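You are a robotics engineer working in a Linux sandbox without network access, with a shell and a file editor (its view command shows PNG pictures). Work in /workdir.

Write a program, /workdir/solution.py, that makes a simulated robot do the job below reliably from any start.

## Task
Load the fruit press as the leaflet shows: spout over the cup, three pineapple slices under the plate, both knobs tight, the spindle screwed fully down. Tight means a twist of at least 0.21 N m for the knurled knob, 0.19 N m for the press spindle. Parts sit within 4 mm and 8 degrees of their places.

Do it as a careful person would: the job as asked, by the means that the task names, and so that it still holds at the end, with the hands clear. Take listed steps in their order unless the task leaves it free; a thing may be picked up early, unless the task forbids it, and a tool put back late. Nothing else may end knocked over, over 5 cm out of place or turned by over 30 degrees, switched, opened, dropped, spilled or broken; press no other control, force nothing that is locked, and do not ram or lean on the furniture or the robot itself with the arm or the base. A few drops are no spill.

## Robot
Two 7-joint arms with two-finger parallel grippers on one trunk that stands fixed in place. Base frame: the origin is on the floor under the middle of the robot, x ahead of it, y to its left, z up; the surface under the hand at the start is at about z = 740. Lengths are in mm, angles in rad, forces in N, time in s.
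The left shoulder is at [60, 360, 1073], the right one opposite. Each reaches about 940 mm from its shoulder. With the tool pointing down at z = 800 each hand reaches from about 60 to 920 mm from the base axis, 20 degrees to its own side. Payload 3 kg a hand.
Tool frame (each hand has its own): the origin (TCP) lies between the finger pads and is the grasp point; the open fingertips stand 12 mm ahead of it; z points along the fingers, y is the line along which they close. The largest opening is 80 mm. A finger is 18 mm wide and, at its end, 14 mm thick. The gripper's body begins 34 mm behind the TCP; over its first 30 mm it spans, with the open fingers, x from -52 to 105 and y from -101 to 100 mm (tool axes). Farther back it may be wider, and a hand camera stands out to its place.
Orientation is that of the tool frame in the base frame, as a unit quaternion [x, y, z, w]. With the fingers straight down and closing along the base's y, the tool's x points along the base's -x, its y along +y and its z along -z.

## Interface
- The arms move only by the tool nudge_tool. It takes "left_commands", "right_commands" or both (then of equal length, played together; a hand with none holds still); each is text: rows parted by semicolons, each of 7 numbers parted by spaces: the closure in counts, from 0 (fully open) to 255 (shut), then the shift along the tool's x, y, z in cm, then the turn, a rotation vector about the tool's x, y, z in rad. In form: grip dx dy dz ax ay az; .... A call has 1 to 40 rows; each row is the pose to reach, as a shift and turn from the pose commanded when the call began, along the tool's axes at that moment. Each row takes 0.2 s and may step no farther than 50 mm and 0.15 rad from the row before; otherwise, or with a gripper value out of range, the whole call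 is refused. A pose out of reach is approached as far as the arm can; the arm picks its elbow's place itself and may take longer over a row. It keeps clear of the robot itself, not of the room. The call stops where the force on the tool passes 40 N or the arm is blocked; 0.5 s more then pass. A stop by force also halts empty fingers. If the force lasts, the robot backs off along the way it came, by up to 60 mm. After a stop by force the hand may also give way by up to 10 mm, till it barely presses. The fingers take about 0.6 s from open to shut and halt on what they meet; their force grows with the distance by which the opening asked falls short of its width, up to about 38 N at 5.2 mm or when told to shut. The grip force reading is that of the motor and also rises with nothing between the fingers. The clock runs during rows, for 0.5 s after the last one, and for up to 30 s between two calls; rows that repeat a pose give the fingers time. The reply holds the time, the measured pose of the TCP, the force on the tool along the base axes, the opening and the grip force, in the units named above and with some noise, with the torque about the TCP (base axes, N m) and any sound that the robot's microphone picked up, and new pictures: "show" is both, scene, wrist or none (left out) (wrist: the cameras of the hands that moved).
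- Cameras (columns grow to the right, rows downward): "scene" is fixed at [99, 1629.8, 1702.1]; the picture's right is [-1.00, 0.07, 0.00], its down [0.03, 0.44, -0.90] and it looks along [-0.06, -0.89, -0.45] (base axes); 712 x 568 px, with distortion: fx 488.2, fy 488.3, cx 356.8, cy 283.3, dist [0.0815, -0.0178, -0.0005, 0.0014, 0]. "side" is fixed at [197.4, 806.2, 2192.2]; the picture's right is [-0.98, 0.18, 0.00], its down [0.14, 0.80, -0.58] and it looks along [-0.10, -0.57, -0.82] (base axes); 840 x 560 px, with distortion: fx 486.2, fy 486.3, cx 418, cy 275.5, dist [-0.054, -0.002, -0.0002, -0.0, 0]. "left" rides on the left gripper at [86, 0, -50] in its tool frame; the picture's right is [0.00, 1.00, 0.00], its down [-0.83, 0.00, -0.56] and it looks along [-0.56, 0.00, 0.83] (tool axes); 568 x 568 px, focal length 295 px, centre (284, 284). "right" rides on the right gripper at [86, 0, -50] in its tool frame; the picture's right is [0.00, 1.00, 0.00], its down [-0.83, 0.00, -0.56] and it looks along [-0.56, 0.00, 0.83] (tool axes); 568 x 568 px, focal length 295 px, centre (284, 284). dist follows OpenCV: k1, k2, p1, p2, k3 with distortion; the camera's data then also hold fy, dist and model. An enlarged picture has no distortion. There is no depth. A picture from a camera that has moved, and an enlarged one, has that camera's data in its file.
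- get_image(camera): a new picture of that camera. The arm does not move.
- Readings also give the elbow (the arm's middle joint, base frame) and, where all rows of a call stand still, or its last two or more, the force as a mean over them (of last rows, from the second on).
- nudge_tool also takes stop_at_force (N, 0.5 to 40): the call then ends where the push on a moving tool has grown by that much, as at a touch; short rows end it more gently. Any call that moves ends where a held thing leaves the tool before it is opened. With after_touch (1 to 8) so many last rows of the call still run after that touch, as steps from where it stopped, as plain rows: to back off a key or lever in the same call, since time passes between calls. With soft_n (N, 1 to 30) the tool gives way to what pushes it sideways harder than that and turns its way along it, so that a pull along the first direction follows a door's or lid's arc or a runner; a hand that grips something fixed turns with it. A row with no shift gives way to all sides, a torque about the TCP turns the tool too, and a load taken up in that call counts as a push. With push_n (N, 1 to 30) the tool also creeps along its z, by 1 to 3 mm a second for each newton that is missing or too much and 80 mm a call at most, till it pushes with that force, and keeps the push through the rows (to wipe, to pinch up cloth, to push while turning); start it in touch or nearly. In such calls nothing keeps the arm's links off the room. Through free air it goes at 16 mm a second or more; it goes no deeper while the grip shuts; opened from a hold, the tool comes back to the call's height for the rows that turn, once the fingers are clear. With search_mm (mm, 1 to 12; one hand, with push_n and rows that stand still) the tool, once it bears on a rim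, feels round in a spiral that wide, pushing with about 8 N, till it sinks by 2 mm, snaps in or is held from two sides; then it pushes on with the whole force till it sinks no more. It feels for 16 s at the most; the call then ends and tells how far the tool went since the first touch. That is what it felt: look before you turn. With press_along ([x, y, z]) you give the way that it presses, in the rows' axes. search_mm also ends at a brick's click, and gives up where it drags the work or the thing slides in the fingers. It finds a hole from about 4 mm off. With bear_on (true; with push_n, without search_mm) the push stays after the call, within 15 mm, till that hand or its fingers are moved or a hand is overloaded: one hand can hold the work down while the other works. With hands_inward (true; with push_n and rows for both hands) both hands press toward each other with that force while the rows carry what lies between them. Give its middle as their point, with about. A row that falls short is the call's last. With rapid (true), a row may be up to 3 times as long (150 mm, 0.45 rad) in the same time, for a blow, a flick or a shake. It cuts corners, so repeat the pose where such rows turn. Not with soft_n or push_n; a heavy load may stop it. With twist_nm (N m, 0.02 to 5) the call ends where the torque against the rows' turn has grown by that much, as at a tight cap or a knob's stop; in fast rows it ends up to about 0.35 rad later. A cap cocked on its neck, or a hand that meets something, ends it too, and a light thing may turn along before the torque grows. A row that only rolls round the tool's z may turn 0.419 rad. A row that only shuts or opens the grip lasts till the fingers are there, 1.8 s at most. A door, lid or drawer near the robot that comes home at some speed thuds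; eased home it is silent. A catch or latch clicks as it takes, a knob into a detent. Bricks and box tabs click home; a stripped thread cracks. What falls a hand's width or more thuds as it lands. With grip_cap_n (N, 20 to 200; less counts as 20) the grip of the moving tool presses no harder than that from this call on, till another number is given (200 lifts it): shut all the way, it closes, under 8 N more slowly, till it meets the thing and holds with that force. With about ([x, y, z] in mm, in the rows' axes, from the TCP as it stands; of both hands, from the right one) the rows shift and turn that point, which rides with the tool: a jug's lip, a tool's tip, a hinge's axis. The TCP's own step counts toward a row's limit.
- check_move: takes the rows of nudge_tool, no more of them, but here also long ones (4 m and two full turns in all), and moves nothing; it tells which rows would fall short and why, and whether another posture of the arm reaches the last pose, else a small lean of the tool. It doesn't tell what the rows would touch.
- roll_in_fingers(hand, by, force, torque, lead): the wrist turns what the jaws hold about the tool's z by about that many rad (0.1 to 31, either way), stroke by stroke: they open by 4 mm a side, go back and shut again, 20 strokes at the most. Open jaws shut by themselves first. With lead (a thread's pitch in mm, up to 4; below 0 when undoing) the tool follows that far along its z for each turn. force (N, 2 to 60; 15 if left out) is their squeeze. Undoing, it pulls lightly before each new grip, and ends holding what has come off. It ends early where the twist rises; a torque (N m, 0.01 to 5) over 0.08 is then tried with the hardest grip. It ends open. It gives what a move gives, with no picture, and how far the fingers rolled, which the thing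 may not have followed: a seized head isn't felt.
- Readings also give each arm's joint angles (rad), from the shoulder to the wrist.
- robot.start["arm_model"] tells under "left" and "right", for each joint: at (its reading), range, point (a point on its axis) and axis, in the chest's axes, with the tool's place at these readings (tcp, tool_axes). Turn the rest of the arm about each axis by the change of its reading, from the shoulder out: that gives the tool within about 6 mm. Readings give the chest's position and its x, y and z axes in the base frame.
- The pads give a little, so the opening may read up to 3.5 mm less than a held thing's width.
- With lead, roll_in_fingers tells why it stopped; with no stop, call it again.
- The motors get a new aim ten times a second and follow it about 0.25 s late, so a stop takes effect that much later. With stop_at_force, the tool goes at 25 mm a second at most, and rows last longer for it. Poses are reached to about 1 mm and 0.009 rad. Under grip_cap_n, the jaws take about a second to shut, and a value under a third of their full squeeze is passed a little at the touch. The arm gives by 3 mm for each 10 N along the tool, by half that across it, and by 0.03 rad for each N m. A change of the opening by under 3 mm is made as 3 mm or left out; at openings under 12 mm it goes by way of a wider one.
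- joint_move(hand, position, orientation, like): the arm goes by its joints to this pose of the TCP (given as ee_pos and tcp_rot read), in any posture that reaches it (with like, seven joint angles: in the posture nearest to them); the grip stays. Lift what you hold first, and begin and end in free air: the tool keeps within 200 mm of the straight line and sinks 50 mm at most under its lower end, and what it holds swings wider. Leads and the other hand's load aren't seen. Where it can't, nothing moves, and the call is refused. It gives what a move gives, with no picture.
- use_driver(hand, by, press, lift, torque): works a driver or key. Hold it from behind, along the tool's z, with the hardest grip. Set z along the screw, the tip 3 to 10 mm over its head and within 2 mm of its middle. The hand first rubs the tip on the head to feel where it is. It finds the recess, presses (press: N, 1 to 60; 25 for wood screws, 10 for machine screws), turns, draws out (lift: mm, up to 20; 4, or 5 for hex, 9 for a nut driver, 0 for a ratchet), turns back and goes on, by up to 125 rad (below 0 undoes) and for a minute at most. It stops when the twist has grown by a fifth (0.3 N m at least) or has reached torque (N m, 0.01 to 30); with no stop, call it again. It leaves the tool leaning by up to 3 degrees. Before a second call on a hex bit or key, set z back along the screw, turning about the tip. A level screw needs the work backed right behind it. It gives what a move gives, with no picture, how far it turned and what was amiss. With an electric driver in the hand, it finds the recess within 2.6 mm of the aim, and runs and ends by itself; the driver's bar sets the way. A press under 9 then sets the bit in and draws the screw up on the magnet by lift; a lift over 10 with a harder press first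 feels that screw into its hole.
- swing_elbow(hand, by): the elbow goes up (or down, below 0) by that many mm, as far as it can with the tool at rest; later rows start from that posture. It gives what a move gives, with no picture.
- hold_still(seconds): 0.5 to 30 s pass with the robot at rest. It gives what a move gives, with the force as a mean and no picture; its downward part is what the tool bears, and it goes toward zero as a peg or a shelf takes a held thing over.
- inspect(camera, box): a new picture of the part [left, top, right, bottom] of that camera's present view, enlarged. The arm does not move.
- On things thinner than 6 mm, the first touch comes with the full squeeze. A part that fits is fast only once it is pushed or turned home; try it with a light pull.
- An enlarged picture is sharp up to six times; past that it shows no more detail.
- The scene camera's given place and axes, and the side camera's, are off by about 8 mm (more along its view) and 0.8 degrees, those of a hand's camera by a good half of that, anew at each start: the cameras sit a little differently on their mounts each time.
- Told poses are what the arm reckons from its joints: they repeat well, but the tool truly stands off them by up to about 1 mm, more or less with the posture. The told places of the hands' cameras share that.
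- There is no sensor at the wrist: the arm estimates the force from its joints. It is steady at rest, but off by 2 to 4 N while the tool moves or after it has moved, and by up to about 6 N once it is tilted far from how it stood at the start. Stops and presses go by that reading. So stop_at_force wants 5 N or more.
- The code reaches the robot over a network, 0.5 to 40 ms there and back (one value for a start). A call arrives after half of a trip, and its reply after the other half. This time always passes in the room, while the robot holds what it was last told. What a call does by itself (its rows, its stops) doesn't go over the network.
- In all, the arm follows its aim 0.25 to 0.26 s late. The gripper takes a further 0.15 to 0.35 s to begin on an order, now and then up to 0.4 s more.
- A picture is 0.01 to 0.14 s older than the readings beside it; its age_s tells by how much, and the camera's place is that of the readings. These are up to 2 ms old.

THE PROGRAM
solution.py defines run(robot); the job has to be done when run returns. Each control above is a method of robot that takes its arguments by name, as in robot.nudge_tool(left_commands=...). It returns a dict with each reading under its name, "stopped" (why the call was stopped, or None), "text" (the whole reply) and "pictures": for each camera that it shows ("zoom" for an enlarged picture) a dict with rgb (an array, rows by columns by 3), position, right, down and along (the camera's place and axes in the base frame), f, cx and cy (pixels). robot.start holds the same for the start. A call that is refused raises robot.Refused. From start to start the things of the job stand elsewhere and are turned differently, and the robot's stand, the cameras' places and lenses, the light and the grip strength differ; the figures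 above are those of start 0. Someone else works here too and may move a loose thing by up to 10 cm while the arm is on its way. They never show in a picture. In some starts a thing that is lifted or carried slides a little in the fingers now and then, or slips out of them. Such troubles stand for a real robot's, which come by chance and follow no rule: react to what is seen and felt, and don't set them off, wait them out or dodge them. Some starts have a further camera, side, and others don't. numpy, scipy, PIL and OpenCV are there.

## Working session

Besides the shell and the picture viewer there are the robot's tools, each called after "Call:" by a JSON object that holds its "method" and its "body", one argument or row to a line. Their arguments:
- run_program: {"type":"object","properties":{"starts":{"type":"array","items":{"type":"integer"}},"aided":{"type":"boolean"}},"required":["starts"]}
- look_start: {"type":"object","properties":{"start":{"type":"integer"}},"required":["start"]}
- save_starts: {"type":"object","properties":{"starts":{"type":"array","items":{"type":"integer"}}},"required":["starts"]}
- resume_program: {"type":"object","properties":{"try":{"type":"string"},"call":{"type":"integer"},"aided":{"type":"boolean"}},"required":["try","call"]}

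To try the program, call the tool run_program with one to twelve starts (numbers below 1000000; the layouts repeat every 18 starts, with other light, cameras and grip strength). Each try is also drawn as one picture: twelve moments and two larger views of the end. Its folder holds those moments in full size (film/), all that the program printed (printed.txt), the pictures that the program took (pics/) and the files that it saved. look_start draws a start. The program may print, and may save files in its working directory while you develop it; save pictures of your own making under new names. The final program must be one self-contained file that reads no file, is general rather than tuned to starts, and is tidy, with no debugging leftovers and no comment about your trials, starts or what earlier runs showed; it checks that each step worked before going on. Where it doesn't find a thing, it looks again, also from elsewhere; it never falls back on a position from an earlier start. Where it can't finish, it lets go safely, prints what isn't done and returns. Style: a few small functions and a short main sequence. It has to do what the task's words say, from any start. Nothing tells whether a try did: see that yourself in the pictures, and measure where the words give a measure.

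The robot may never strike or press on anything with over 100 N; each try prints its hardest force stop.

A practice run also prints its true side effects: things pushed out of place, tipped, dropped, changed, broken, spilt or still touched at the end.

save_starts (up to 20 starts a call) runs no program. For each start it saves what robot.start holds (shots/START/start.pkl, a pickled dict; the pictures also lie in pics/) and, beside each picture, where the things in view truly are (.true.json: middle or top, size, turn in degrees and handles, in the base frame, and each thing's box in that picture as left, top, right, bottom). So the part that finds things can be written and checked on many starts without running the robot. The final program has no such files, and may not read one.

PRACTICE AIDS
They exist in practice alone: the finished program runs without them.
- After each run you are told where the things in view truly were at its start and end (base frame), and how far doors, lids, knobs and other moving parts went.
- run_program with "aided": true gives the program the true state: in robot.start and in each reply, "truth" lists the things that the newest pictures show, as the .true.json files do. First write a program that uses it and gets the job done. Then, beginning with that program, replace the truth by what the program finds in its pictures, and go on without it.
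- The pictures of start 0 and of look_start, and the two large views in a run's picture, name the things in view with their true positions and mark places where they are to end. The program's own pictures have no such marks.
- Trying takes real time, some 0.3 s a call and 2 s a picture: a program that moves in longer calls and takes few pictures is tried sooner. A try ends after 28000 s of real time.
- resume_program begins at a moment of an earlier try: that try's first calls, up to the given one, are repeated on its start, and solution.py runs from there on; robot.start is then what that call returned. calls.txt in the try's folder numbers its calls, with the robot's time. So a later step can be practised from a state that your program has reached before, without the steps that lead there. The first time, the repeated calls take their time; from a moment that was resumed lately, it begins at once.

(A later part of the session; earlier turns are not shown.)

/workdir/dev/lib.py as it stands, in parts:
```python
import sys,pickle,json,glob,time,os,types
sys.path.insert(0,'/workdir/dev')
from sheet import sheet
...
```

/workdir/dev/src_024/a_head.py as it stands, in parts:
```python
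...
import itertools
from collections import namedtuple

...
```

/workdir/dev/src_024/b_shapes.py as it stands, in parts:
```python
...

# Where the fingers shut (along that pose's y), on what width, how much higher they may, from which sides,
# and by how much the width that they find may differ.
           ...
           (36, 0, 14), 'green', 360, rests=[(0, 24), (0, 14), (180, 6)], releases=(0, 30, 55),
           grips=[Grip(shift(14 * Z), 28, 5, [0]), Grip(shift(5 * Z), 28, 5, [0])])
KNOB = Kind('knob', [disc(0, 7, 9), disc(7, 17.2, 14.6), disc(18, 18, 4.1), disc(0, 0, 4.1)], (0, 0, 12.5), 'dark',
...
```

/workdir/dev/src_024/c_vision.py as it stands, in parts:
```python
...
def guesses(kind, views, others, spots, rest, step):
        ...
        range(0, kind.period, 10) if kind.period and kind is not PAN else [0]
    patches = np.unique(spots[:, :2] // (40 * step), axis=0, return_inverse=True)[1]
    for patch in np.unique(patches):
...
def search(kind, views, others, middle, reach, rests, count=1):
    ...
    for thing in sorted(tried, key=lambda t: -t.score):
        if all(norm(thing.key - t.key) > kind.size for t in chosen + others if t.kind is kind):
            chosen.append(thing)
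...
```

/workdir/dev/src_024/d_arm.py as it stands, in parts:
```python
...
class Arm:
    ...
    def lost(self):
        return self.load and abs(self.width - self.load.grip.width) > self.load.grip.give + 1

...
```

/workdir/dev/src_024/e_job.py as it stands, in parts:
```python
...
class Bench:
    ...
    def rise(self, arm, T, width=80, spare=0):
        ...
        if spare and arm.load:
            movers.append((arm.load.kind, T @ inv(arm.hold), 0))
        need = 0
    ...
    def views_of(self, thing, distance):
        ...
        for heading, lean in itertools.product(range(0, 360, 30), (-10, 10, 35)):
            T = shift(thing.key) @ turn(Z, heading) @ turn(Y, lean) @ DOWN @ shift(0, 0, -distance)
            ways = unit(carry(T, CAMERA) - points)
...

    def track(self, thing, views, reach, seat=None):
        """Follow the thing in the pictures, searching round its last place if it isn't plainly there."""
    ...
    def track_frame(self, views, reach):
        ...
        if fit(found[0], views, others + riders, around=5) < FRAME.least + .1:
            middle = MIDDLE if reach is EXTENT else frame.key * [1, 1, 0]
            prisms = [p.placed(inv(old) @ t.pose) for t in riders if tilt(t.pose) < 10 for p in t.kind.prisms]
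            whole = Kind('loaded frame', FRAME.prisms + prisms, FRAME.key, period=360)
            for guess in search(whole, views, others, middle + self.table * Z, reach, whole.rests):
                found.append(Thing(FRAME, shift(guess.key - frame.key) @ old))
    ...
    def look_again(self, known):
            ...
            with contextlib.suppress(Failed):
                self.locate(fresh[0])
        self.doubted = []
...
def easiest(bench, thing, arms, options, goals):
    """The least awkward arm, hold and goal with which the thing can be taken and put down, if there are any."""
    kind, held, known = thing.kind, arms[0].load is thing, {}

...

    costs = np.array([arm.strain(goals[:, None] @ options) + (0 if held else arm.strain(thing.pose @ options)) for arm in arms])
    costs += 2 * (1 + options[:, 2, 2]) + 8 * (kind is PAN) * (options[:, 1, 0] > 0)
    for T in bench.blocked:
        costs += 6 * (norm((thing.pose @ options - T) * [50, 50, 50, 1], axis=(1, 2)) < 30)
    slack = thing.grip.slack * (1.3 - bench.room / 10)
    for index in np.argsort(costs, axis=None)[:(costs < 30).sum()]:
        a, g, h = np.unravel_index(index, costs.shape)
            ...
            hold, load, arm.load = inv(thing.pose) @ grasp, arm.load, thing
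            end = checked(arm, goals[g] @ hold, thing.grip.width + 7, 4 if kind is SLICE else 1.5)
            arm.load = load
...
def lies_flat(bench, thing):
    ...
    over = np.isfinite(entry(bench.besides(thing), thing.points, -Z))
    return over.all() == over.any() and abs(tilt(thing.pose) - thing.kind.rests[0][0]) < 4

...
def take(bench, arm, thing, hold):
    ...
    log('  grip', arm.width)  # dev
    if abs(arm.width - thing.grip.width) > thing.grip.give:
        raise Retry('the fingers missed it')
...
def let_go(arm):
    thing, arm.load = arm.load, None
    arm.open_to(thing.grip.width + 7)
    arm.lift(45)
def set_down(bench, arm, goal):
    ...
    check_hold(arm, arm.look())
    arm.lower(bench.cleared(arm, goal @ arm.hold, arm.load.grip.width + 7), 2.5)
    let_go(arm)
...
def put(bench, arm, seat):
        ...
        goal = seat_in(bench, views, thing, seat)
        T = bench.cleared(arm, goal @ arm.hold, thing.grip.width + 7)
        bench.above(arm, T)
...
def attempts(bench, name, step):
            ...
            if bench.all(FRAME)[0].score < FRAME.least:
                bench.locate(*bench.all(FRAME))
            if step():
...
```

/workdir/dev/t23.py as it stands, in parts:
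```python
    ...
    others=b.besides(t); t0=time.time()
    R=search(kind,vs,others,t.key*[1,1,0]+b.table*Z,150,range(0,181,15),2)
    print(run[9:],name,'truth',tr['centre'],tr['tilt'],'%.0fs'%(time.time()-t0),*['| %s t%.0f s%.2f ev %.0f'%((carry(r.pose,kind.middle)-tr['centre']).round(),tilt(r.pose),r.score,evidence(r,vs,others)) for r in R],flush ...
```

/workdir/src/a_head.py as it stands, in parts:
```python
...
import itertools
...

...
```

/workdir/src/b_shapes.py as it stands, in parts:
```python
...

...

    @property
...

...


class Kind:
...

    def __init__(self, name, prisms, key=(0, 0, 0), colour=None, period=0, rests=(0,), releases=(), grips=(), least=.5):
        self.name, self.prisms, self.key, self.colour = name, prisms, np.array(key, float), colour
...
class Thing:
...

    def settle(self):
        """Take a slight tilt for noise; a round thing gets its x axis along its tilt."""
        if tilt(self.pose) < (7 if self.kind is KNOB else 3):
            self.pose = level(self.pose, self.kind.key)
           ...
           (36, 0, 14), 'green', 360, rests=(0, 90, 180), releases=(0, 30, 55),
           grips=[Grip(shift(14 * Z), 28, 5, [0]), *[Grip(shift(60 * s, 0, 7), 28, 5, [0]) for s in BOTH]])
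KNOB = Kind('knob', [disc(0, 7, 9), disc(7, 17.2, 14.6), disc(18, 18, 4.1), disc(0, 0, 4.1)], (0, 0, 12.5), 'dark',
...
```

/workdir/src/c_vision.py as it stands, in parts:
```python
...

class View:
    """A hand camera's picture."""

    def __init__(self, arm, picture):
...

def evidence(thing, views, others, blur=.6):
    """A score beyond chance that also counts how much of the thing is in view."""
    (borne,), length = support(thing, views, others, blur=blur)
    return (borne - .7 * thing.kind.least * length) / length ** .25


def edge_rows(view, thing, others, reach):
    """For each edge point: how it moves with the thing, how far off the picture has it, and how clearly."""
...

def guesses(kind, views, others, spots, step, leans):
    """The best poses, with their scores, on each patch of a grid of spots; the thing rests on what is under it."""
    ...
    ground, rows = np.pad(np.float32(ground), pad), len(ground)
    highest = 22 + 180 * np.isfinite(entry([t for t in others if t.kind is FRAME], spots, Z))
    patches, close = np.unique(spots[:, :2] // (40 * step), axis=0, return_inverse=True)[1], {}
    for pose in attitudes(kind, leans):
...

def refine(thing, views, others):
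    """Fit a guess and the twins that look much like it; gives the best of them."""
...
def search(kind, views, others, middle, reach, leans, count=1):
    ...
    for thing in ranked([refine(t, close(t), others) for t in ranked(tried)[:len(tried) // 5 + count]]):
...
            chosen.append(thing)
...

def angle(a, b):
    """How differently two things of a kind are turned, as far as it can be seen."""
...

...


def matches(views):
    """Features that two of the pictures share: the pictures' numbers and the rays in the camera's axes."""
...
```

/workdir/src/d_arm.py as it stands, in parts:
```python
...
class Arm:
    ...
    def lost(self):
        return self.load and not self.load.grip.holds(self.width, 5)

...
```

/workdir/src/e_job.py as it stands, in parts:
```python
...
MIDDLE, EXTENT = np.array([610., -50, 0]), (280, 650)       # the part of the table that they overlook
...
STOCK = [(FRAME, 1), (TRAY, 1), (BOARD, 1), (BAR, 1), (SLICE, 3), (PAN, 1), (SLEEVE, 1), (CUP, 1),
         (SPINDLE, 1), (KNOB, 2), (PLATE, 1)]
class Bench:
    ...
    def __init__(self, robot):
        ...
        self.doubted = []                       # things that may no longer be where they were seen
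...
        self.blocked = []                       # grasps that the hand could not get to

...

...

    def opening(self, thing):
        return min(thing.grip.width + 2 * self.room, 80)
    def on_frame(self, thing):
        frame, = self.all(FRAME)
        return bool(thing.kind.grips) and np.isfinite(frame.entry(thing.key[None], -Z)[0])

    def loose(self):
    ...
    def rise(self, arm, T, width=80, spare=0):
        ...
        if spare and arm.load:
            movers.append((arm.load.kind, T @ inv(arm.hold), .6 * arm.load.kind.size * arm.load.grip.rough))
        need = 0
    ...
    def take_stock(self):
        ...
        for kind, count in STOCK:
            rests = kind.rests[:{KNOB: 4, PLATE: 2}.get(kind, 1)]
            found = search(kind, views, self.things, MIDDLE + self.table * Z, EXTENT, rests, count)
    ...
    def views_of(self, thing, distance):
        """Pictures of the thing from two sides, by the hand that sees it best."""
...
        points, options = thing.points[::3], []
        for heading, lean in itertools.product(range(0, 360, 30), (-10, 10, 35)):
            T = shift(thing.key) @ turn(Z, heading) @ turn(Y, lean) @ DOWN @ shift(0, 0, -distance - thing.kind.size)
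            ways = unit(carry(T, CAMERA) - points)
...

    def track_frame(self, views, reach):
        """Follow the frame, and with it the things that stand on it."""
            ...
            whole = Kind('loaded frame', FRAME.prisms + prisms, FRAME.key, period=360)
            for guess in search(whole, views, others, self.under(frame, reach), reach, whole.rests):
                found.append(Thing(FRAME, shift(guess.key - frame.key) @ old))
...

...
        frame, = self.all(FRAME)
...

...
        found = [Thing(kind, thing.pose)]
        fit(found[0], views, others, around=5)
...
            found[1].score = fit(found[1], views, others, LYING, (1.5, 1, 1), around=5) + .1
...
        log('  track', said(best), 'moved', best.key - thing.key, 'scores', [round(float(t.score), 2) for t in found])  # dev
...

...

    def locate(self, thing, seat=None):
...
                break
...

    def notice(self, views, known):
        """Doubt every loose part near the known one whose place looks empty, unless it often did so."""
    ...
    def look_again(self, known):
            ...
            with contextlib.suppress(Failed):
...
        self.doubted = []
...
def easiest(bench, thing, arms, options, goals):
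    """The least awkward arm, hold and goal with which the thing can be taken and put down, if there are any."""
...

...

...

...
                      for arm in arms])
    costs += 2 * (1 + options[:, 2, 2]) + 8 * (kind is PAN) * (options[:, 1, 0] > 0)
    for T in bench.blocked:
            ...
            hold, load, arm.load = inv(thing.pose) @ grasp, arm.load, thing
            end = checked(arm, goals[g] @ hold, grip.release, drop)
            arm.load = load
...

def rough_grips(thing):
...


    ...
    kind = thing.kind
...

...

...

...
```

```bash
cd /workdir; cat > /tmp/e6.py <<'E'
import sys; sys.path.insert(0,'/workdir/dev')
from ed import *
# grips
between('b_shapes.py','# Where the fingers shut','class Kind:','''class Grip(NamedTuple):
    """Where the fingers shut (along that pose's y), on what width, how much higher they may, and from which
    sides. In a rough grip the thing may turn, so that the width that they find can't be foretold."""
    pose: np.ndarray
    width: float
    slack: float
    ways: Sequence = range(0, 180, 15)
    rough: bool = False

    @property
    def release(self):
        return min(self.width + (24 if self.rough else 7), 80)

    def holds(self, width, tolerance):
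        return width > .7 if self.rough else abs(width - self.width) <= tolerance


''')
sub('a_head.py','from collections import namedtuple','from typing import NamedTuple, Sequence')
between('b_shapes.py','    """A sort of thing.','    def __init__(self, name','''    """A sort of thing. Its key point has the colour; `period` is the turn after which it looks the same
    (0: round). `rests` are the tilts at which it lies on a table and `releases` those at which to put it
    down there, the best first. It counts as seen from the score `least` on."""

''')
sub('b_shapes.py',"Grip(shift(5 * Z), 28, 5, [0])])","*[Grip(shift(60 * s, 0, 7), 28, 5, [0]) for s in BOTH]])")
sub('d_arm.py','self.load and abs(self.width - self.load.grip.width) > self.load.grip.give + 1','self.load and not self.load.grip.holds(self.width, 5)')
sub('e_job.py','abs(arm.width - thing.grip.width) > thing.grip.give:','not thing.grip.holds(arm.width, 4):')
sub('e_job.py','arm.open_to(thing.grip.width + 7)','arm.open_to(thing.grip.release)')
sub('e_job.py','arm.load.grip.width + 7','arm.load.grip.release')
sub('e_job.py','goal @ arm.hold, thing.grip.width + 7)','goal @ arm.hold, thing.grip.release)')
sub('e_job.py','T @ inv(arm.hold), 0))','T @ inv(arm.hold), .6 * arm.load.kind.size * arm.load.grip.rough))')
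sub('e_job.py','thing.kind.rests[0][0]','thing.kind.rests[0]')
sub('c_vision.py','''        if all(norm(thing.key - t.key) > kind.size for t in chosen + others if t.kind is kind):''','''        if all(norm(thing.key - t.key) > (kind.size if t in chosen else 12) for t in chosen + others if t.kind is kind):''')
sub('e_job.py','''STOCK = [''','''CLOSE, FAR, ALL_OVER = 80, 190, None                        # from how far off to look at a thing
SEARCHES = [(CLOSE, 150), (FAR, 220), (ALL_OVER, (370, 700))]       # ever wider, each with its reach
STOCK = [''')
sub('e_job.py','''        self.blocked = []  ''','''        self.seats = {}                         # the parts that are done, with their seats
        self.blocked = []  ''')
sub('e_job.py','''        frame, = self.all(FRAME)
        self.locate(frame)
''','''        frame, = self.all(FRAME)
        self.locate_frame()
''')
sub('e_job.py','''        points, options = thing.points[::3], []
''','''        if distance is ALL_OVER:
            return self.survey()
        points, options = thing.points[::3], []
''')
sub('e_job.py','DOWN @ shift(0, 0, -distance)','DOWN @ shift(0, 0, -distance - thing.kind.size)')
between('e_job.py','    def track(self','    def track_frame(','')
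sub('e_job.py','''            middle = MIDDLE if reach is EXTENT else frame.key * [1, 1, 0]
''','')
sub('e_job.py','search(whole, views, others, middle + self.table * Z, reach, whole.rests)','search(whole, views, others, self.under(frame, reach), reach, whole.rests)')
sub('e_job.py','''    def opening(self''','''    def under(self, thing, reach=0):
        """The place on the table to search round: the one under the thing, or for a search all over, the middle."""
        return (MIDDLE if np.ndim(reach) else thing.key * [1, 1, 0]) + self.table * Z

    def opening(self''')
between('e_job.py','    def locate(self','    def notice(','''    def locate_frame(self):
        frame, = self.all(FRAME)
        for distance, reach in SEARCHES:
            before = frame.key
            if self.track_frame(self.views_of(frame, distance), reach):
                in_place = distance is CLOSE and norm(frame.key - before) < 20
                if in_place or self.track_frame(self.views_of(frame, CLOSE), 120):
                    return frame.settle()
        raise Failed("can't find the press")

    def examine(self, thing, seat):
        """The best match close to where the thing is thought to be, and the pictures that show it."""
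        kind, others, views = thing.kind, self.besides(thing), self.views_of(thing, CLOSE)
        found = [Thing(kind, thing.pose)]
        fit(found[0], views, others, around=5)
        if seat is not None and norm((thing.pose - self.place(seat))[:3, 3]) < 25 and self.track_frame(views, 120):
            found.append(Thing(kind, self.place(seat)))
            found[1].score = fit(found[1], views, others, LYING, (1.5, 1, 1), around=5) + .1
        elif kind is KNOB or min(abs(tilt(found[0].pose) - np.array(kind.rests))) > 5:
            found += [refine(found[0], views, others), *search(kind, views, others, self.under(thing), 2 * kind.size, kind.rests)]
        best = max(found, key=lambda t: t.score * (norm(t.key - found[0].key) < 25))
        log('  track', said(best), 'moved', best.key - thing.key, 'scores', [round(float(t.score), 2) for t in found])  # dev
        return best, views

    def hunt(self, thing, views, reach):
        """Matches within reach of the thing's last place: first lying as it does on a table, then propped anyhow."""
        kind, others, middle, foot = thing.kind, self.besides(thing), self.under(thing, reach), self.under(thing)
        yield from search(kind, views, others, middle, reach, kind.rests, 2)
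        yield from search(kind, views, others, foot, 150, range(0, 181, 15), 2)

    def locate(self, thing, seat=None):
        """Find the thing from close by. Where it isn't plainly there, search ever wider and keep the best match."""
        last, least = Thing(thing.kind, thing.pose), thing.kind.least
        best, views = self.examine(thing, seat)
        tried, sure = [best], least + .12
        for distance, reach in SEARCHES:
            if best.score >= sure:
                break
            thing.pose = last.pose
            for guess in self.hunt(thing, views if distance is CLOSE else self.views_of(thing, distance), reach):
                log('  guess', said(guess))  # dev
                if guess.score > max(least, best.score - .1) and not any(alike(guess, t) for t in tried):
                    thing.pose = guess.pose
                    match, shown = self.examine(thing, seat)
                    tried, thing.pose = tried + [guess, match], last.pose
                    if match.score > best.score:
                        best, views = match, shown
                    if best.score >= least + .2:
                        break
            sure = least if alike(best, last) else least + .2
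        if best.score < least:
            raise Failed("can't find the " + thing.kind.name)
        thing.pose, thing.score = best.pose, best.score
        thing.settle()
        self.notice(views, thing)

''')
sub('c_vision.py','''def matches(views):''','''def alike(a, b):
    return norm(a.key - b.key) < 12 and angle(a, b) < 20


def matches(views):''')
sub('e_job.py','self.locate(fresh[0])','self.locate(fresh[0], self.seats.get(fresh[0]))')
sub('e_job.py','bench.locate(*bench.all(FRAME))','bench.locate_frame()')
# planning
sub('e_job.py','''    costs = np.array([arm.strain(goals[:, None] @ options) + (0 if held else arm.strain(thing.pose @ options)) for arm in arms])
''','''    def cost(arm, T, slack):
        lowest = (T[..., 2, :3] @ BODY.points[::7].T).min(-1) + T[..., 2, 3]
        return np.where(lowest + slack > bench.table, arm.strain(T), np.inf)

    slack, drop = grip.slack * (1.3 - bench.room / 10), 12 if grip.rough else 4 if kind is SLICE else 1.5
    costs = np.array([cost(arm, goals[:, None] @ options, slack + drop) + (0 if held else cost(arm, thing.pose @ options, slack))
                      for arm in arms])
''')
sub('e_job.py','''    slack = thing.grip.slack * (1.3 - bench.room / 10)
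''','')
sub('e_job.py','kind, held, known = thing.kind, arms[0].load is thing, {}','kind, grip, held, known = thing.kind, thing.grip, arms[0].load is thing, {}')
sub('e_job.py','thing.grip.width + 7, 4 if kind is SLICE else 1.5)','grip.release, drop)')
between('e_job.py','def rough_grips(','def lies_flat(','''def rough_grips(thing):
    """Pinches from above wherever the thing, as it lies, has two fairly parallel sides; the most central first."""
    points, middle = thing.points, carry(thing.pose, thing.kind.middle)
    sites = sorted([middle, *points[::len(points) // 24]], key=lambda site: norm(site - middle))
    for site, way in itertools.product(sites, range(0, 180, 15)):
        T = shift(site + 3 * Z) @ turn(Z, way)
        x, y, z = carry(inv(T), points).T
        inner, outer = (y[(abs(x) < 9 + more) & (abs(y) < 72) & (z > -12 - more)] for more in (0, 4))
        if len(inner) and np.ptp(outer) < min(np.ptp(inner) + 5, 72):
            yield Grip(inv(thing.pose) @ T @ shift(0, inner.min() + np.ptp(inner) / 2, 0), np.ptp(inner), 3, [0], True)


def plan_aside(bench, thing):
    """A plan to put the thing on a bare spot in easy reach of both hands, as nearly upright as can be."""
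    kind = thing.kind
    spots = bench.spots[bench.spots[:, 3] > min(kind.size + 25, bench.spots[:, 3].max() - 1)]
    points = np.vstack([t.points[::5] for t in bench.besides(thing)])
    room = np.minimum(spots[:, 3], norm(spots[:, None, :2] - points[:, :2], axis=2).min(1)).clip(0, kind.size + 90)
    spot = spots[(room - .15 * norm(spots[:, :2] - [480, -100], axis=1)).argmax()]

    def goals(T, headings):
        T = T @ shift(-kind.middle)
        foot = shift(spot[:2], bench.table - carry(T, kind.points)[:, 2].min())
        return [foot @ turn(Z, heading) @ T for heading in headings]

    for lean in kind.releases:
        ends = goals(turn(kind.grips[0].pose[:3, 1], lean), range(-60, 61, 15) if lean > 60 else range(0, 360, 15))
        if way := plan(bench, thing, ends, kind.grips, range(-180, 180, 10)):
            return way
    for share in (1, .7, .4, 0):
        ends = goals(turn(swing(thing.pose[:3, 2], Z), share) @ shift(-thing.pose[:3, 3]) @ thing.pose, range(0, 360, 30))
        if way := plan(bench, thing, ends, rough_grips(thing), range(-40, 41, 20)):
            return way


''')
sub('e_job.py','''            if arm.lost():
                arm.load = None
''','''            if arm.lost():
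                arm.load = None
                bench.doubted += [t for t in bench.seats if t.kind in (CUP, PAN)]       # it may have fallen on them
''')
sub('e_job.py','''                centre_slice(bench, thing, seat)
            return True
        bench.look_again(thing)
        direct = plan_seat(bench, thing, bench.place(release))
''','''                centre_slice(bench, thing, seat)
            bench.seats[thing] = seat
            return True
        bench.look_again(thing)
        astray = [t for t, at in bench.seats.items() if t.kind in (CUP, PAN) and norm((t.pose - bench.place(at))[:3, 3]) > 12]
        if astray and astray != list(bench.seats)[-1:]:
            raise Failed('the %s has been knocked out of its place' % astray[0].kind.name)
        if astray and np.isinf(frame.entry(thing.points, -Z, 5)).all():
            return install(bench, astray[0], bench.seats.pop(astray[0]))
        direct = not astray and plan_seat(bench, thing, bench.place(release))
''')
E
python3 /tmp/e6.py; ./build.sh; cd dev; cat > t25.py <<'E'
from rb import *
import lib
for run in sys.argv[1:]:
    V=rviews(run); S=[px(v) for v in V if not v.d['things']]; v0=[v for v in V if v.d['things']][0]
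    for v in S: v.arm.mount=[w for w in V if w.d['things'] and w.d['side']==v.d['side']][0].d['mount']
    b,_=rebuild(run,v0.n); things=b.things[:len(b.things)-len(v0.things)]; table=740.; DEV['truth']=truth(int(run.split('start')[1])); t0=time.time(); out=[]
    for kind,count in STOCK:
        found=search(kind,S,things,MIDDLE+table*Z,EXTENT,kind.rests[:{KNOB:4,PLATE:2}.get(kind,1)],count)
        for t in found:
            t.settle()
            if kind is FRAME: table=t.pose[2,3]
            if kind in(TRAY,BOARD): t.pose=at_height(t.pose,table); fit(t,S,things,LYING,around=8)
            o=min([o for o in v0.things if o.kind is kind],key=lambda o:norm(o.key-t.key))
            if norm(o.key-t.key)>4 or (angle(o,t)>8 and kind is not TRAY) or t.score<kind.least+.05: out.append(said(t)+' OLD '+said(o)+' ang %.0f'%angle(o,t))
        if len(found)<count: out.append('missing '+kind.name)
        things+=found
    print(run,'%.0fs'%(time.time()-t0),*out,sep='\n    ' if out else ' ',flush=True)
E
(OMP_NUM_THREADS=1 timeout 570 python3 t25.py 024_start{57,58,59,60} > o1.txt 2>&1 & OMP_NUM_THREADS=1 timeout 570 python3 t25.py 024_start{61,62,63,64} > o2.txt 2>&1; wait); cat o1.txt o2.txt
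```

```text
1466 solution.py
024_start57
    110s
    knob 0.83 [ 566.6 -197.2  762.3] t8.3 [err [ 0.6  0.3 -0.1] t0] OLD knob 0.00 [ 566.6 -197.3  762.5] t0.0 [err [ 0.6 -0.3  0. ] t0] ang 8
024_start58
    112s
    sleeve 0.79 [696.8 248.8 779. ] t179.8 [err [-0.2  0.8 -0. ] t0] OLD sleeve 0.00 [696.8 248.8 779.1] t0.0 [err [-0.2  0.8  0.1] t0] ang 180
024_start59 102s
024_start60
    112s
    slice 0.91 [544.4 396.7 739.7] t179.1 [err [-0.5 -0.2 -0.1] t0] OLD slice 0.00 [544.6 396.8 756.4] t0.0 [err [-0.4 -0.2  0.2] t0] ang 179
    spindle 0.55 [ 789.2 -195.1  776.6] t70.7 [err [-1.4 -2.7  3.3] t65] OLD spindle 0.00 [ 787.7 -194.6  779.7] t71.5 [err [1.3 0.6 6.9] t65] ang 8
024_start61
    114s
    knob 0.70 [ 568.9 -539.9  751.9] t8.5 [err [ 0.9  1.6 -0.5] t0] OLD knob 0.00 [ 568.5 -539.5  753.1] t0.0 [err [0.5 1.5 0.6] t0] ang 8
024_start62 110s
024_start63 110s
024_start64
    112s
    slice 0.91 [477.9 154.3 739. ] t178.7 [err [-0.3  0.3 -0.8] t0] OLD slice 0.00 [477.6 154.3 755.9] t0.0 [err [-0.4  0.3 -0.3] t0] ang 179
    spindle 0.37 [ 806.3 -310.6  772.8] t71.9 [err [-6.4  4.2  5.3] t72] OLD spindle 0.00 [ 809.4 -312.5  767.6] t72.2 [err [0.  2.2 0.2] t72] ang 6
```

```bash
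cd /workdir
cat > /tmp/e7.py <<'E'
import sys; sys.path.insert(0,'/workdir/dev')
from ed import *
between('c_vision.py','def refine(','def angle(','''def refine(thing, views, others, fallen=True):
    """The best of a match and the twins that look much like it; one that has fallen may lie on any side."""
    kind, flips = thing.kind, [np.eye(4)]
    if kind is BAR:
        flips = [turn(X, roll) @ turn(Z, spin) for roll in range(0, 360 if fallen else 1, 90) for spin in (0, 180)]
    elif fallen and 180 in kind.rests:
        flips.append(turn(Y, 180))
    twins = [thing.flipped(T) for T in flips]
    for twin in twins:
        for reaches in [(4, 3, 2, 2, 1.5), (3, 2, 1.4)] * fallen + [(1.4, 1)]:
            fit(twin, views, others, FREE, reaches)
    best = max(twins, key=lambda t: evidence(t, views, others))
    if kind is PAN:
        spins = [Thing(PAN, best.pose @ turn(Z, spin)) for spin in range(0, 360, 3)]
        best = max(spins, key=lambda t: evidence(t, views, others, 1.2))
        fit(best, views, others)
    return best


def search(kind, views, others, middle, reach, leans, count=1):
    """The best matches for a kind of thing that lies at one of these tilts, within reach of a place on the table."""
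    step = np.clip(kind.size / 12, 2.5, 9)
    close = lambda t: nearest(views, t.key, 5)
    ranked = lambda things: sorted(things, key=lambda t: -evidence(t, close(t), others))
    found = guesses(kind, views, others, middle, reach, step, leans)
    found, tried, chosen = [thing for _, thing in sorted(found, key=lambda f: -f[0])], [], []
    while found and len(tried) < 3 * (1 + count + len(leans)):
        thing = found[0]
        found = [t for t in found if norm(t.key - thing.key) > kind.size / 2 or angle(t, thing) > 30]
        home_in(thing, close(thing), others, step, (-5, 0, 5))
        fit(thing, close(thing), others, FREE, (4, 3, 2, 2, 1.5, 1))
        tried.append(thing)
    for thing in ranked(refine(t, close(t), others, leans is ANYHOW) for t in ranked(tried)[:3 * count + len(leans) // 3]):
        if all(norm(thing.key - t.key) > (kind.size if t in chosen else 12) for t in chosen + others if t.kind is kind):
            chosen.append(thing)
    return chosen[:count]


''')
between('c_vision.py','def guesses(','    highest = ','''def guesses(kind, views, others, middle, reach, step, leans):
    """The best poses, with their scores, on each patch of a grid of spots; the thing rests on what is under it."""
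    pad = int(2 * kind.size / step) + 1
    spots = grid(middle, np.add(reach, pad * step), step)
    shape = -1, (spots[:, 1] == spots[0, 1]).sum()
    ground = np.float32(1001 - entry(others, spots + 1000 * Z, -Z, -1)).clip(0).reshape(shape)
    spots, (rows, columns) = spots.reshape(*shape, 3)[pad:-pad, pad:-pad].reshape(-1, 3), np.subtract(ground.shape, 2 * pad)
''')
sub('c_vision.py','''    patches, close = np.unique(spots[:, :2] // (40 * step), axis=0, return_inverse=True)[1], {}''','''    patches = np.unique(spots[:, :2] // (40 * step), axis=0, return_inverse=True)[1]''')
sub('c_vision.py','''

class View:''','''ANYHOW = range(0, 181, 15)                  # the tilts at which to look for a thing that has fallen


class View:''')
sub('e_job.py','foot, 150, range(0, 181, 15), 2)','foot, 150, ANYHOW, 2)')
sub('e_job.py','''        elif kind is KNOB or min(abs(tilt(found[0].pose) - np.array(kind.rests))) > 5:
            found += [refine(found[0], views, others), *search(kind, views, others, self.under(thing), 2 * kind.size, kind.rests)]
        best = max(found, key=lambda t: t.score * (norm(t.key - found[0].key) < 25))
''','''        elif kind is KNOB:
            found += search(kind, views, others, self.under(thing), 10, kind.rests)
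        elif abs(tilt(found[0].pose) - kind.rests[0]) > 5:
            found = [refine(found[0], views, others)]
        best = max(found, key=lambda t: t.score)
''')
sub('b_shapes.py','''    def settle(self):
        """Take a slight tilt for noise; a round thing gets its x axis along its tilt."""
''','''    def flipped(self, T):
        return Thing(self.kind, self.pose @ shift(self.kind.middle) @ T @ shift(-self.kind.middle))

    def settle(self):
        """Take a slight tilt for noise; a round thing gets its x axis along its tilt."""
        if tilt(self.pose) > 95 and 180 not in self.kind.rests:         # its two ends are alike
            self.pose = self.flipped(turn(Y, 180)).pose
''')
E
python3 /tmp/e7.py; ./build.sh; cd dev; sed -i 's/range(0,181,15)/ANYHOW/' t23.py; (OMP_NUM_THREADS=1 timeout 570 python3 t25.py 024_start{58,60,64} 023_start{25,48,52} > o1.txt 2>&1 & OMP_NUM_THREADS=1 timeout 570 python3 t25.py 023_start{53,54,55,56} 022_start{42,45} > o2.txt 2>&1; wait); cat o1.txt o2.txt
```

```text
1479 solution.py
024_start58 93s
024_start60 80s
024_start64
    93s
    spindle 0.36 [ 805.9 -309.9  773.5] t71.4 [err [-6.3  5.1  5.7] t72] OLD spindle 0.00 [ 809.4 -312.5  767.6] t72.2 [err [0.  2.2 0.2] t72] ang 5
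023_start25
    96s
    spindle 0.44 [ 765.5 -466.5  777.2] t70.4 [err [-2.7  5.2  3.9] t65] OLD spindle 0.00 [ 765.2 -467.   777.1] t71.2 [err [ 0.1 -1.1  4.1] t65] ang 11
023_start48 92s
023_start52
    95s
    frame 0.67 [752.8 -55.6 794.8] t0.0 [err [ 0.1 -1.3 -2. ] t0] OLD frame 0.00 [752.9 -55.  799.9] t0.0 [err [ 0.2 -0.6  3.1] t0] ang 0
    tray 0.86 [708.8 212.9 742.8] t0.1 [err [-1.2 -2.1 -1.2] t0] OLD tray 0.00 [706.5 214.1 747.8] t0.0 [err [-3.5 -0.9  3.8] t0] ang 0
    board 0.67 [ 639.8 -306.4  748.8] t0.0 [err [-0.2 -1.5 -1.2] t0] OLD board 0.00 [ 637.5 -304.4  753.8] t0.1 [err [-2.4  0.6  3.7] t0] ang 0
023_start53
    94s
    board 0.71 [ 629.4 -404.3  750.1] t0.1 [err [-0.6  0.1 -0. ] t0] OLD board 0.00 [ 627.6 -402.6  753.8] t0.1 [err [-2.4  1.6  3.7] t0] ang 0
023_start54 84s
023_start55
    97s
    plate 0.56 [526.4 225.1 754.5] t12.1 [err [-43.6 840.2  10.3] t0] OLD plate 0.00 [ 570.8 -614.4  744.6] t0.0 [err [-0.2 -0.4  0.6] t0] ang 12
023_start56
    85s
    spindle 0.36 [ 778.2 -387.3  768.1] t71.9 [err [64.3 -0.7 -4.4] t80] OLD spindle 0.00 [ 782.6 -388.2  767.4] t73.0 [err [ 4.1 -0.  -4.5] t80] ang 144
022_start42 91s
022_start45 91s
```

```bash
cd /workdir; cat > /tmp/e8.py <<'E'
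import sys; sys.path.insert(0,'/workdir/dev')
from ed import *
sub('c_vision.py','''    highest = 22 + 180 * np.isfinite(entry([t for t in others if t.kind is FRAME], spots, Z))
''','''    on_part = np.isfinite(entry([t for t in others if t.kind.grips and leans is not ANYHOW], spots, Z))
    highest = np.where(np.isfinite(entry([t for t in others if t.kind is FRAME], spots, Z)), 200, 22 - 99 * on_part)
''')
sub('c_vision.py','/ length ** .25','/ length ** .5')
sub('e_job.py','{KNOB: 4, PLATE: 2}','{KNOB: 4, SPINDLE: 3, PLATE: 2}')
E
python3 /tmp/e8.py; ./build.sh; cd dev; sed -i 's/{KNOB:4,PLATE:2}/{KNOB:4,SPINDLE:3,PLATE:2}/' t25.py; (OMP_NUM_THREADS=1 timeout 570 python3 t25.py 023_start{55,56,25} 024_start64 022_start50 > o1.txt 2>&1 & OMP_NUM_THREADS=1 timeout 570 python3 t23.py pan crossbar plate > o2.txt 2>&1; wait); cat o1.txt o2.txt
```

```text
1480 solution.py
023_start55 94s
023_start56 60s
023_start25 70s
024_start64
    67s
    spindle 0.36 [ 805.9 -309.9  773.5] t71.4 [err [-6.3  5.1  5.7] t72] OLD spindle 0.00 [ 809.4 -312.5  767.6] t72.2 [err [0.  2.2 0.2] t72] ang 5
022_start50
    75s
    board 0.69 [ 595.3 -353.8  748.9] t0.1 [err [-0.6 -0.6 -1.2] t0] OLD board 0.00 [ 594.1 -352.3  752.6] t0.1 [err [-1.9  0.8  2.5] t0] ang 0
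57 pan truth [658.0, 36.0, 781.0] 64 31s | [ 0. -0.  3.] t62 s0.61 ev 12 | [ 93. 103.   1.] t117 s0.51 ev 6
58 pan truth [600.0, -18.0, 840.0] 64 38s | [10. -6. -7.] t116 s0.65 ev 12 | [ 128. -133.  -57.] t120 s0.47 ev 5
59 crossbar truth [534.0, -321.0, 754.0] 90 26s | [ 7.  4. 13.] t85 s0.69 ev 14
60 pan truth [788.0, 54.0, 763.0] 14 23s | [-0. -0.  1.] t15 s0.75 ev 20 | [-119. -157.   21.] t121 s0.56 ev 8
61 pan truth [630.0, -184.0, 840.0] 64 21s | [ 31.  97. -44.] t56 s0.55 ev 8 | [-30. 364. -70.] t147 s0.47 ev 4
62 plate truth [412.0, -321.0, 755.0] 139 12s | [-2.  1. -6.] t137 s0.75 ev 8 | [203. -63.  23.] t107 s0.47 ev 3
63 pan truth [628.0, -16.0, 761.0] 3 23s | [-0.  1.  0.] t2 s0.77 ev 22
64 pan truth [642.0, -96.0, 818.0] 10 27s | [0. 0. 1.] t11 s0.80 ev 24
```

```bash
cd /workdir; cat > /tmp/e9.py <<'E'
import sys; sys.path.insert(0,'/workdir/dev')
from ed import *
between('c_vision.py','def evidence(','def edge_rows(','''def evidence(thing, views, others, blur=.6, power=1):
    """The score beyond chance, times a power of the length in view."""
    (borne,), length = support(thing, views, others, blur=blur)
    return (borne / length - .7 * thing.kind.least) * length ** power


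''')
sub('c_vision.py','-evidence(t, close(t), others))','-evidence(t, close(t), others, power=.5))')
E
python3 /tmp/e9.py; ./build.sh; cp solution.py dev/sol_025.py; pgrep -af "mc.py|t2[0-9].py"; free -m
```

```text
1480 solution.py
               total        used        free      shared  buff/cache   available
Mem:            3984         381        3502          13         342        3603
Swap:              0           0           0
```

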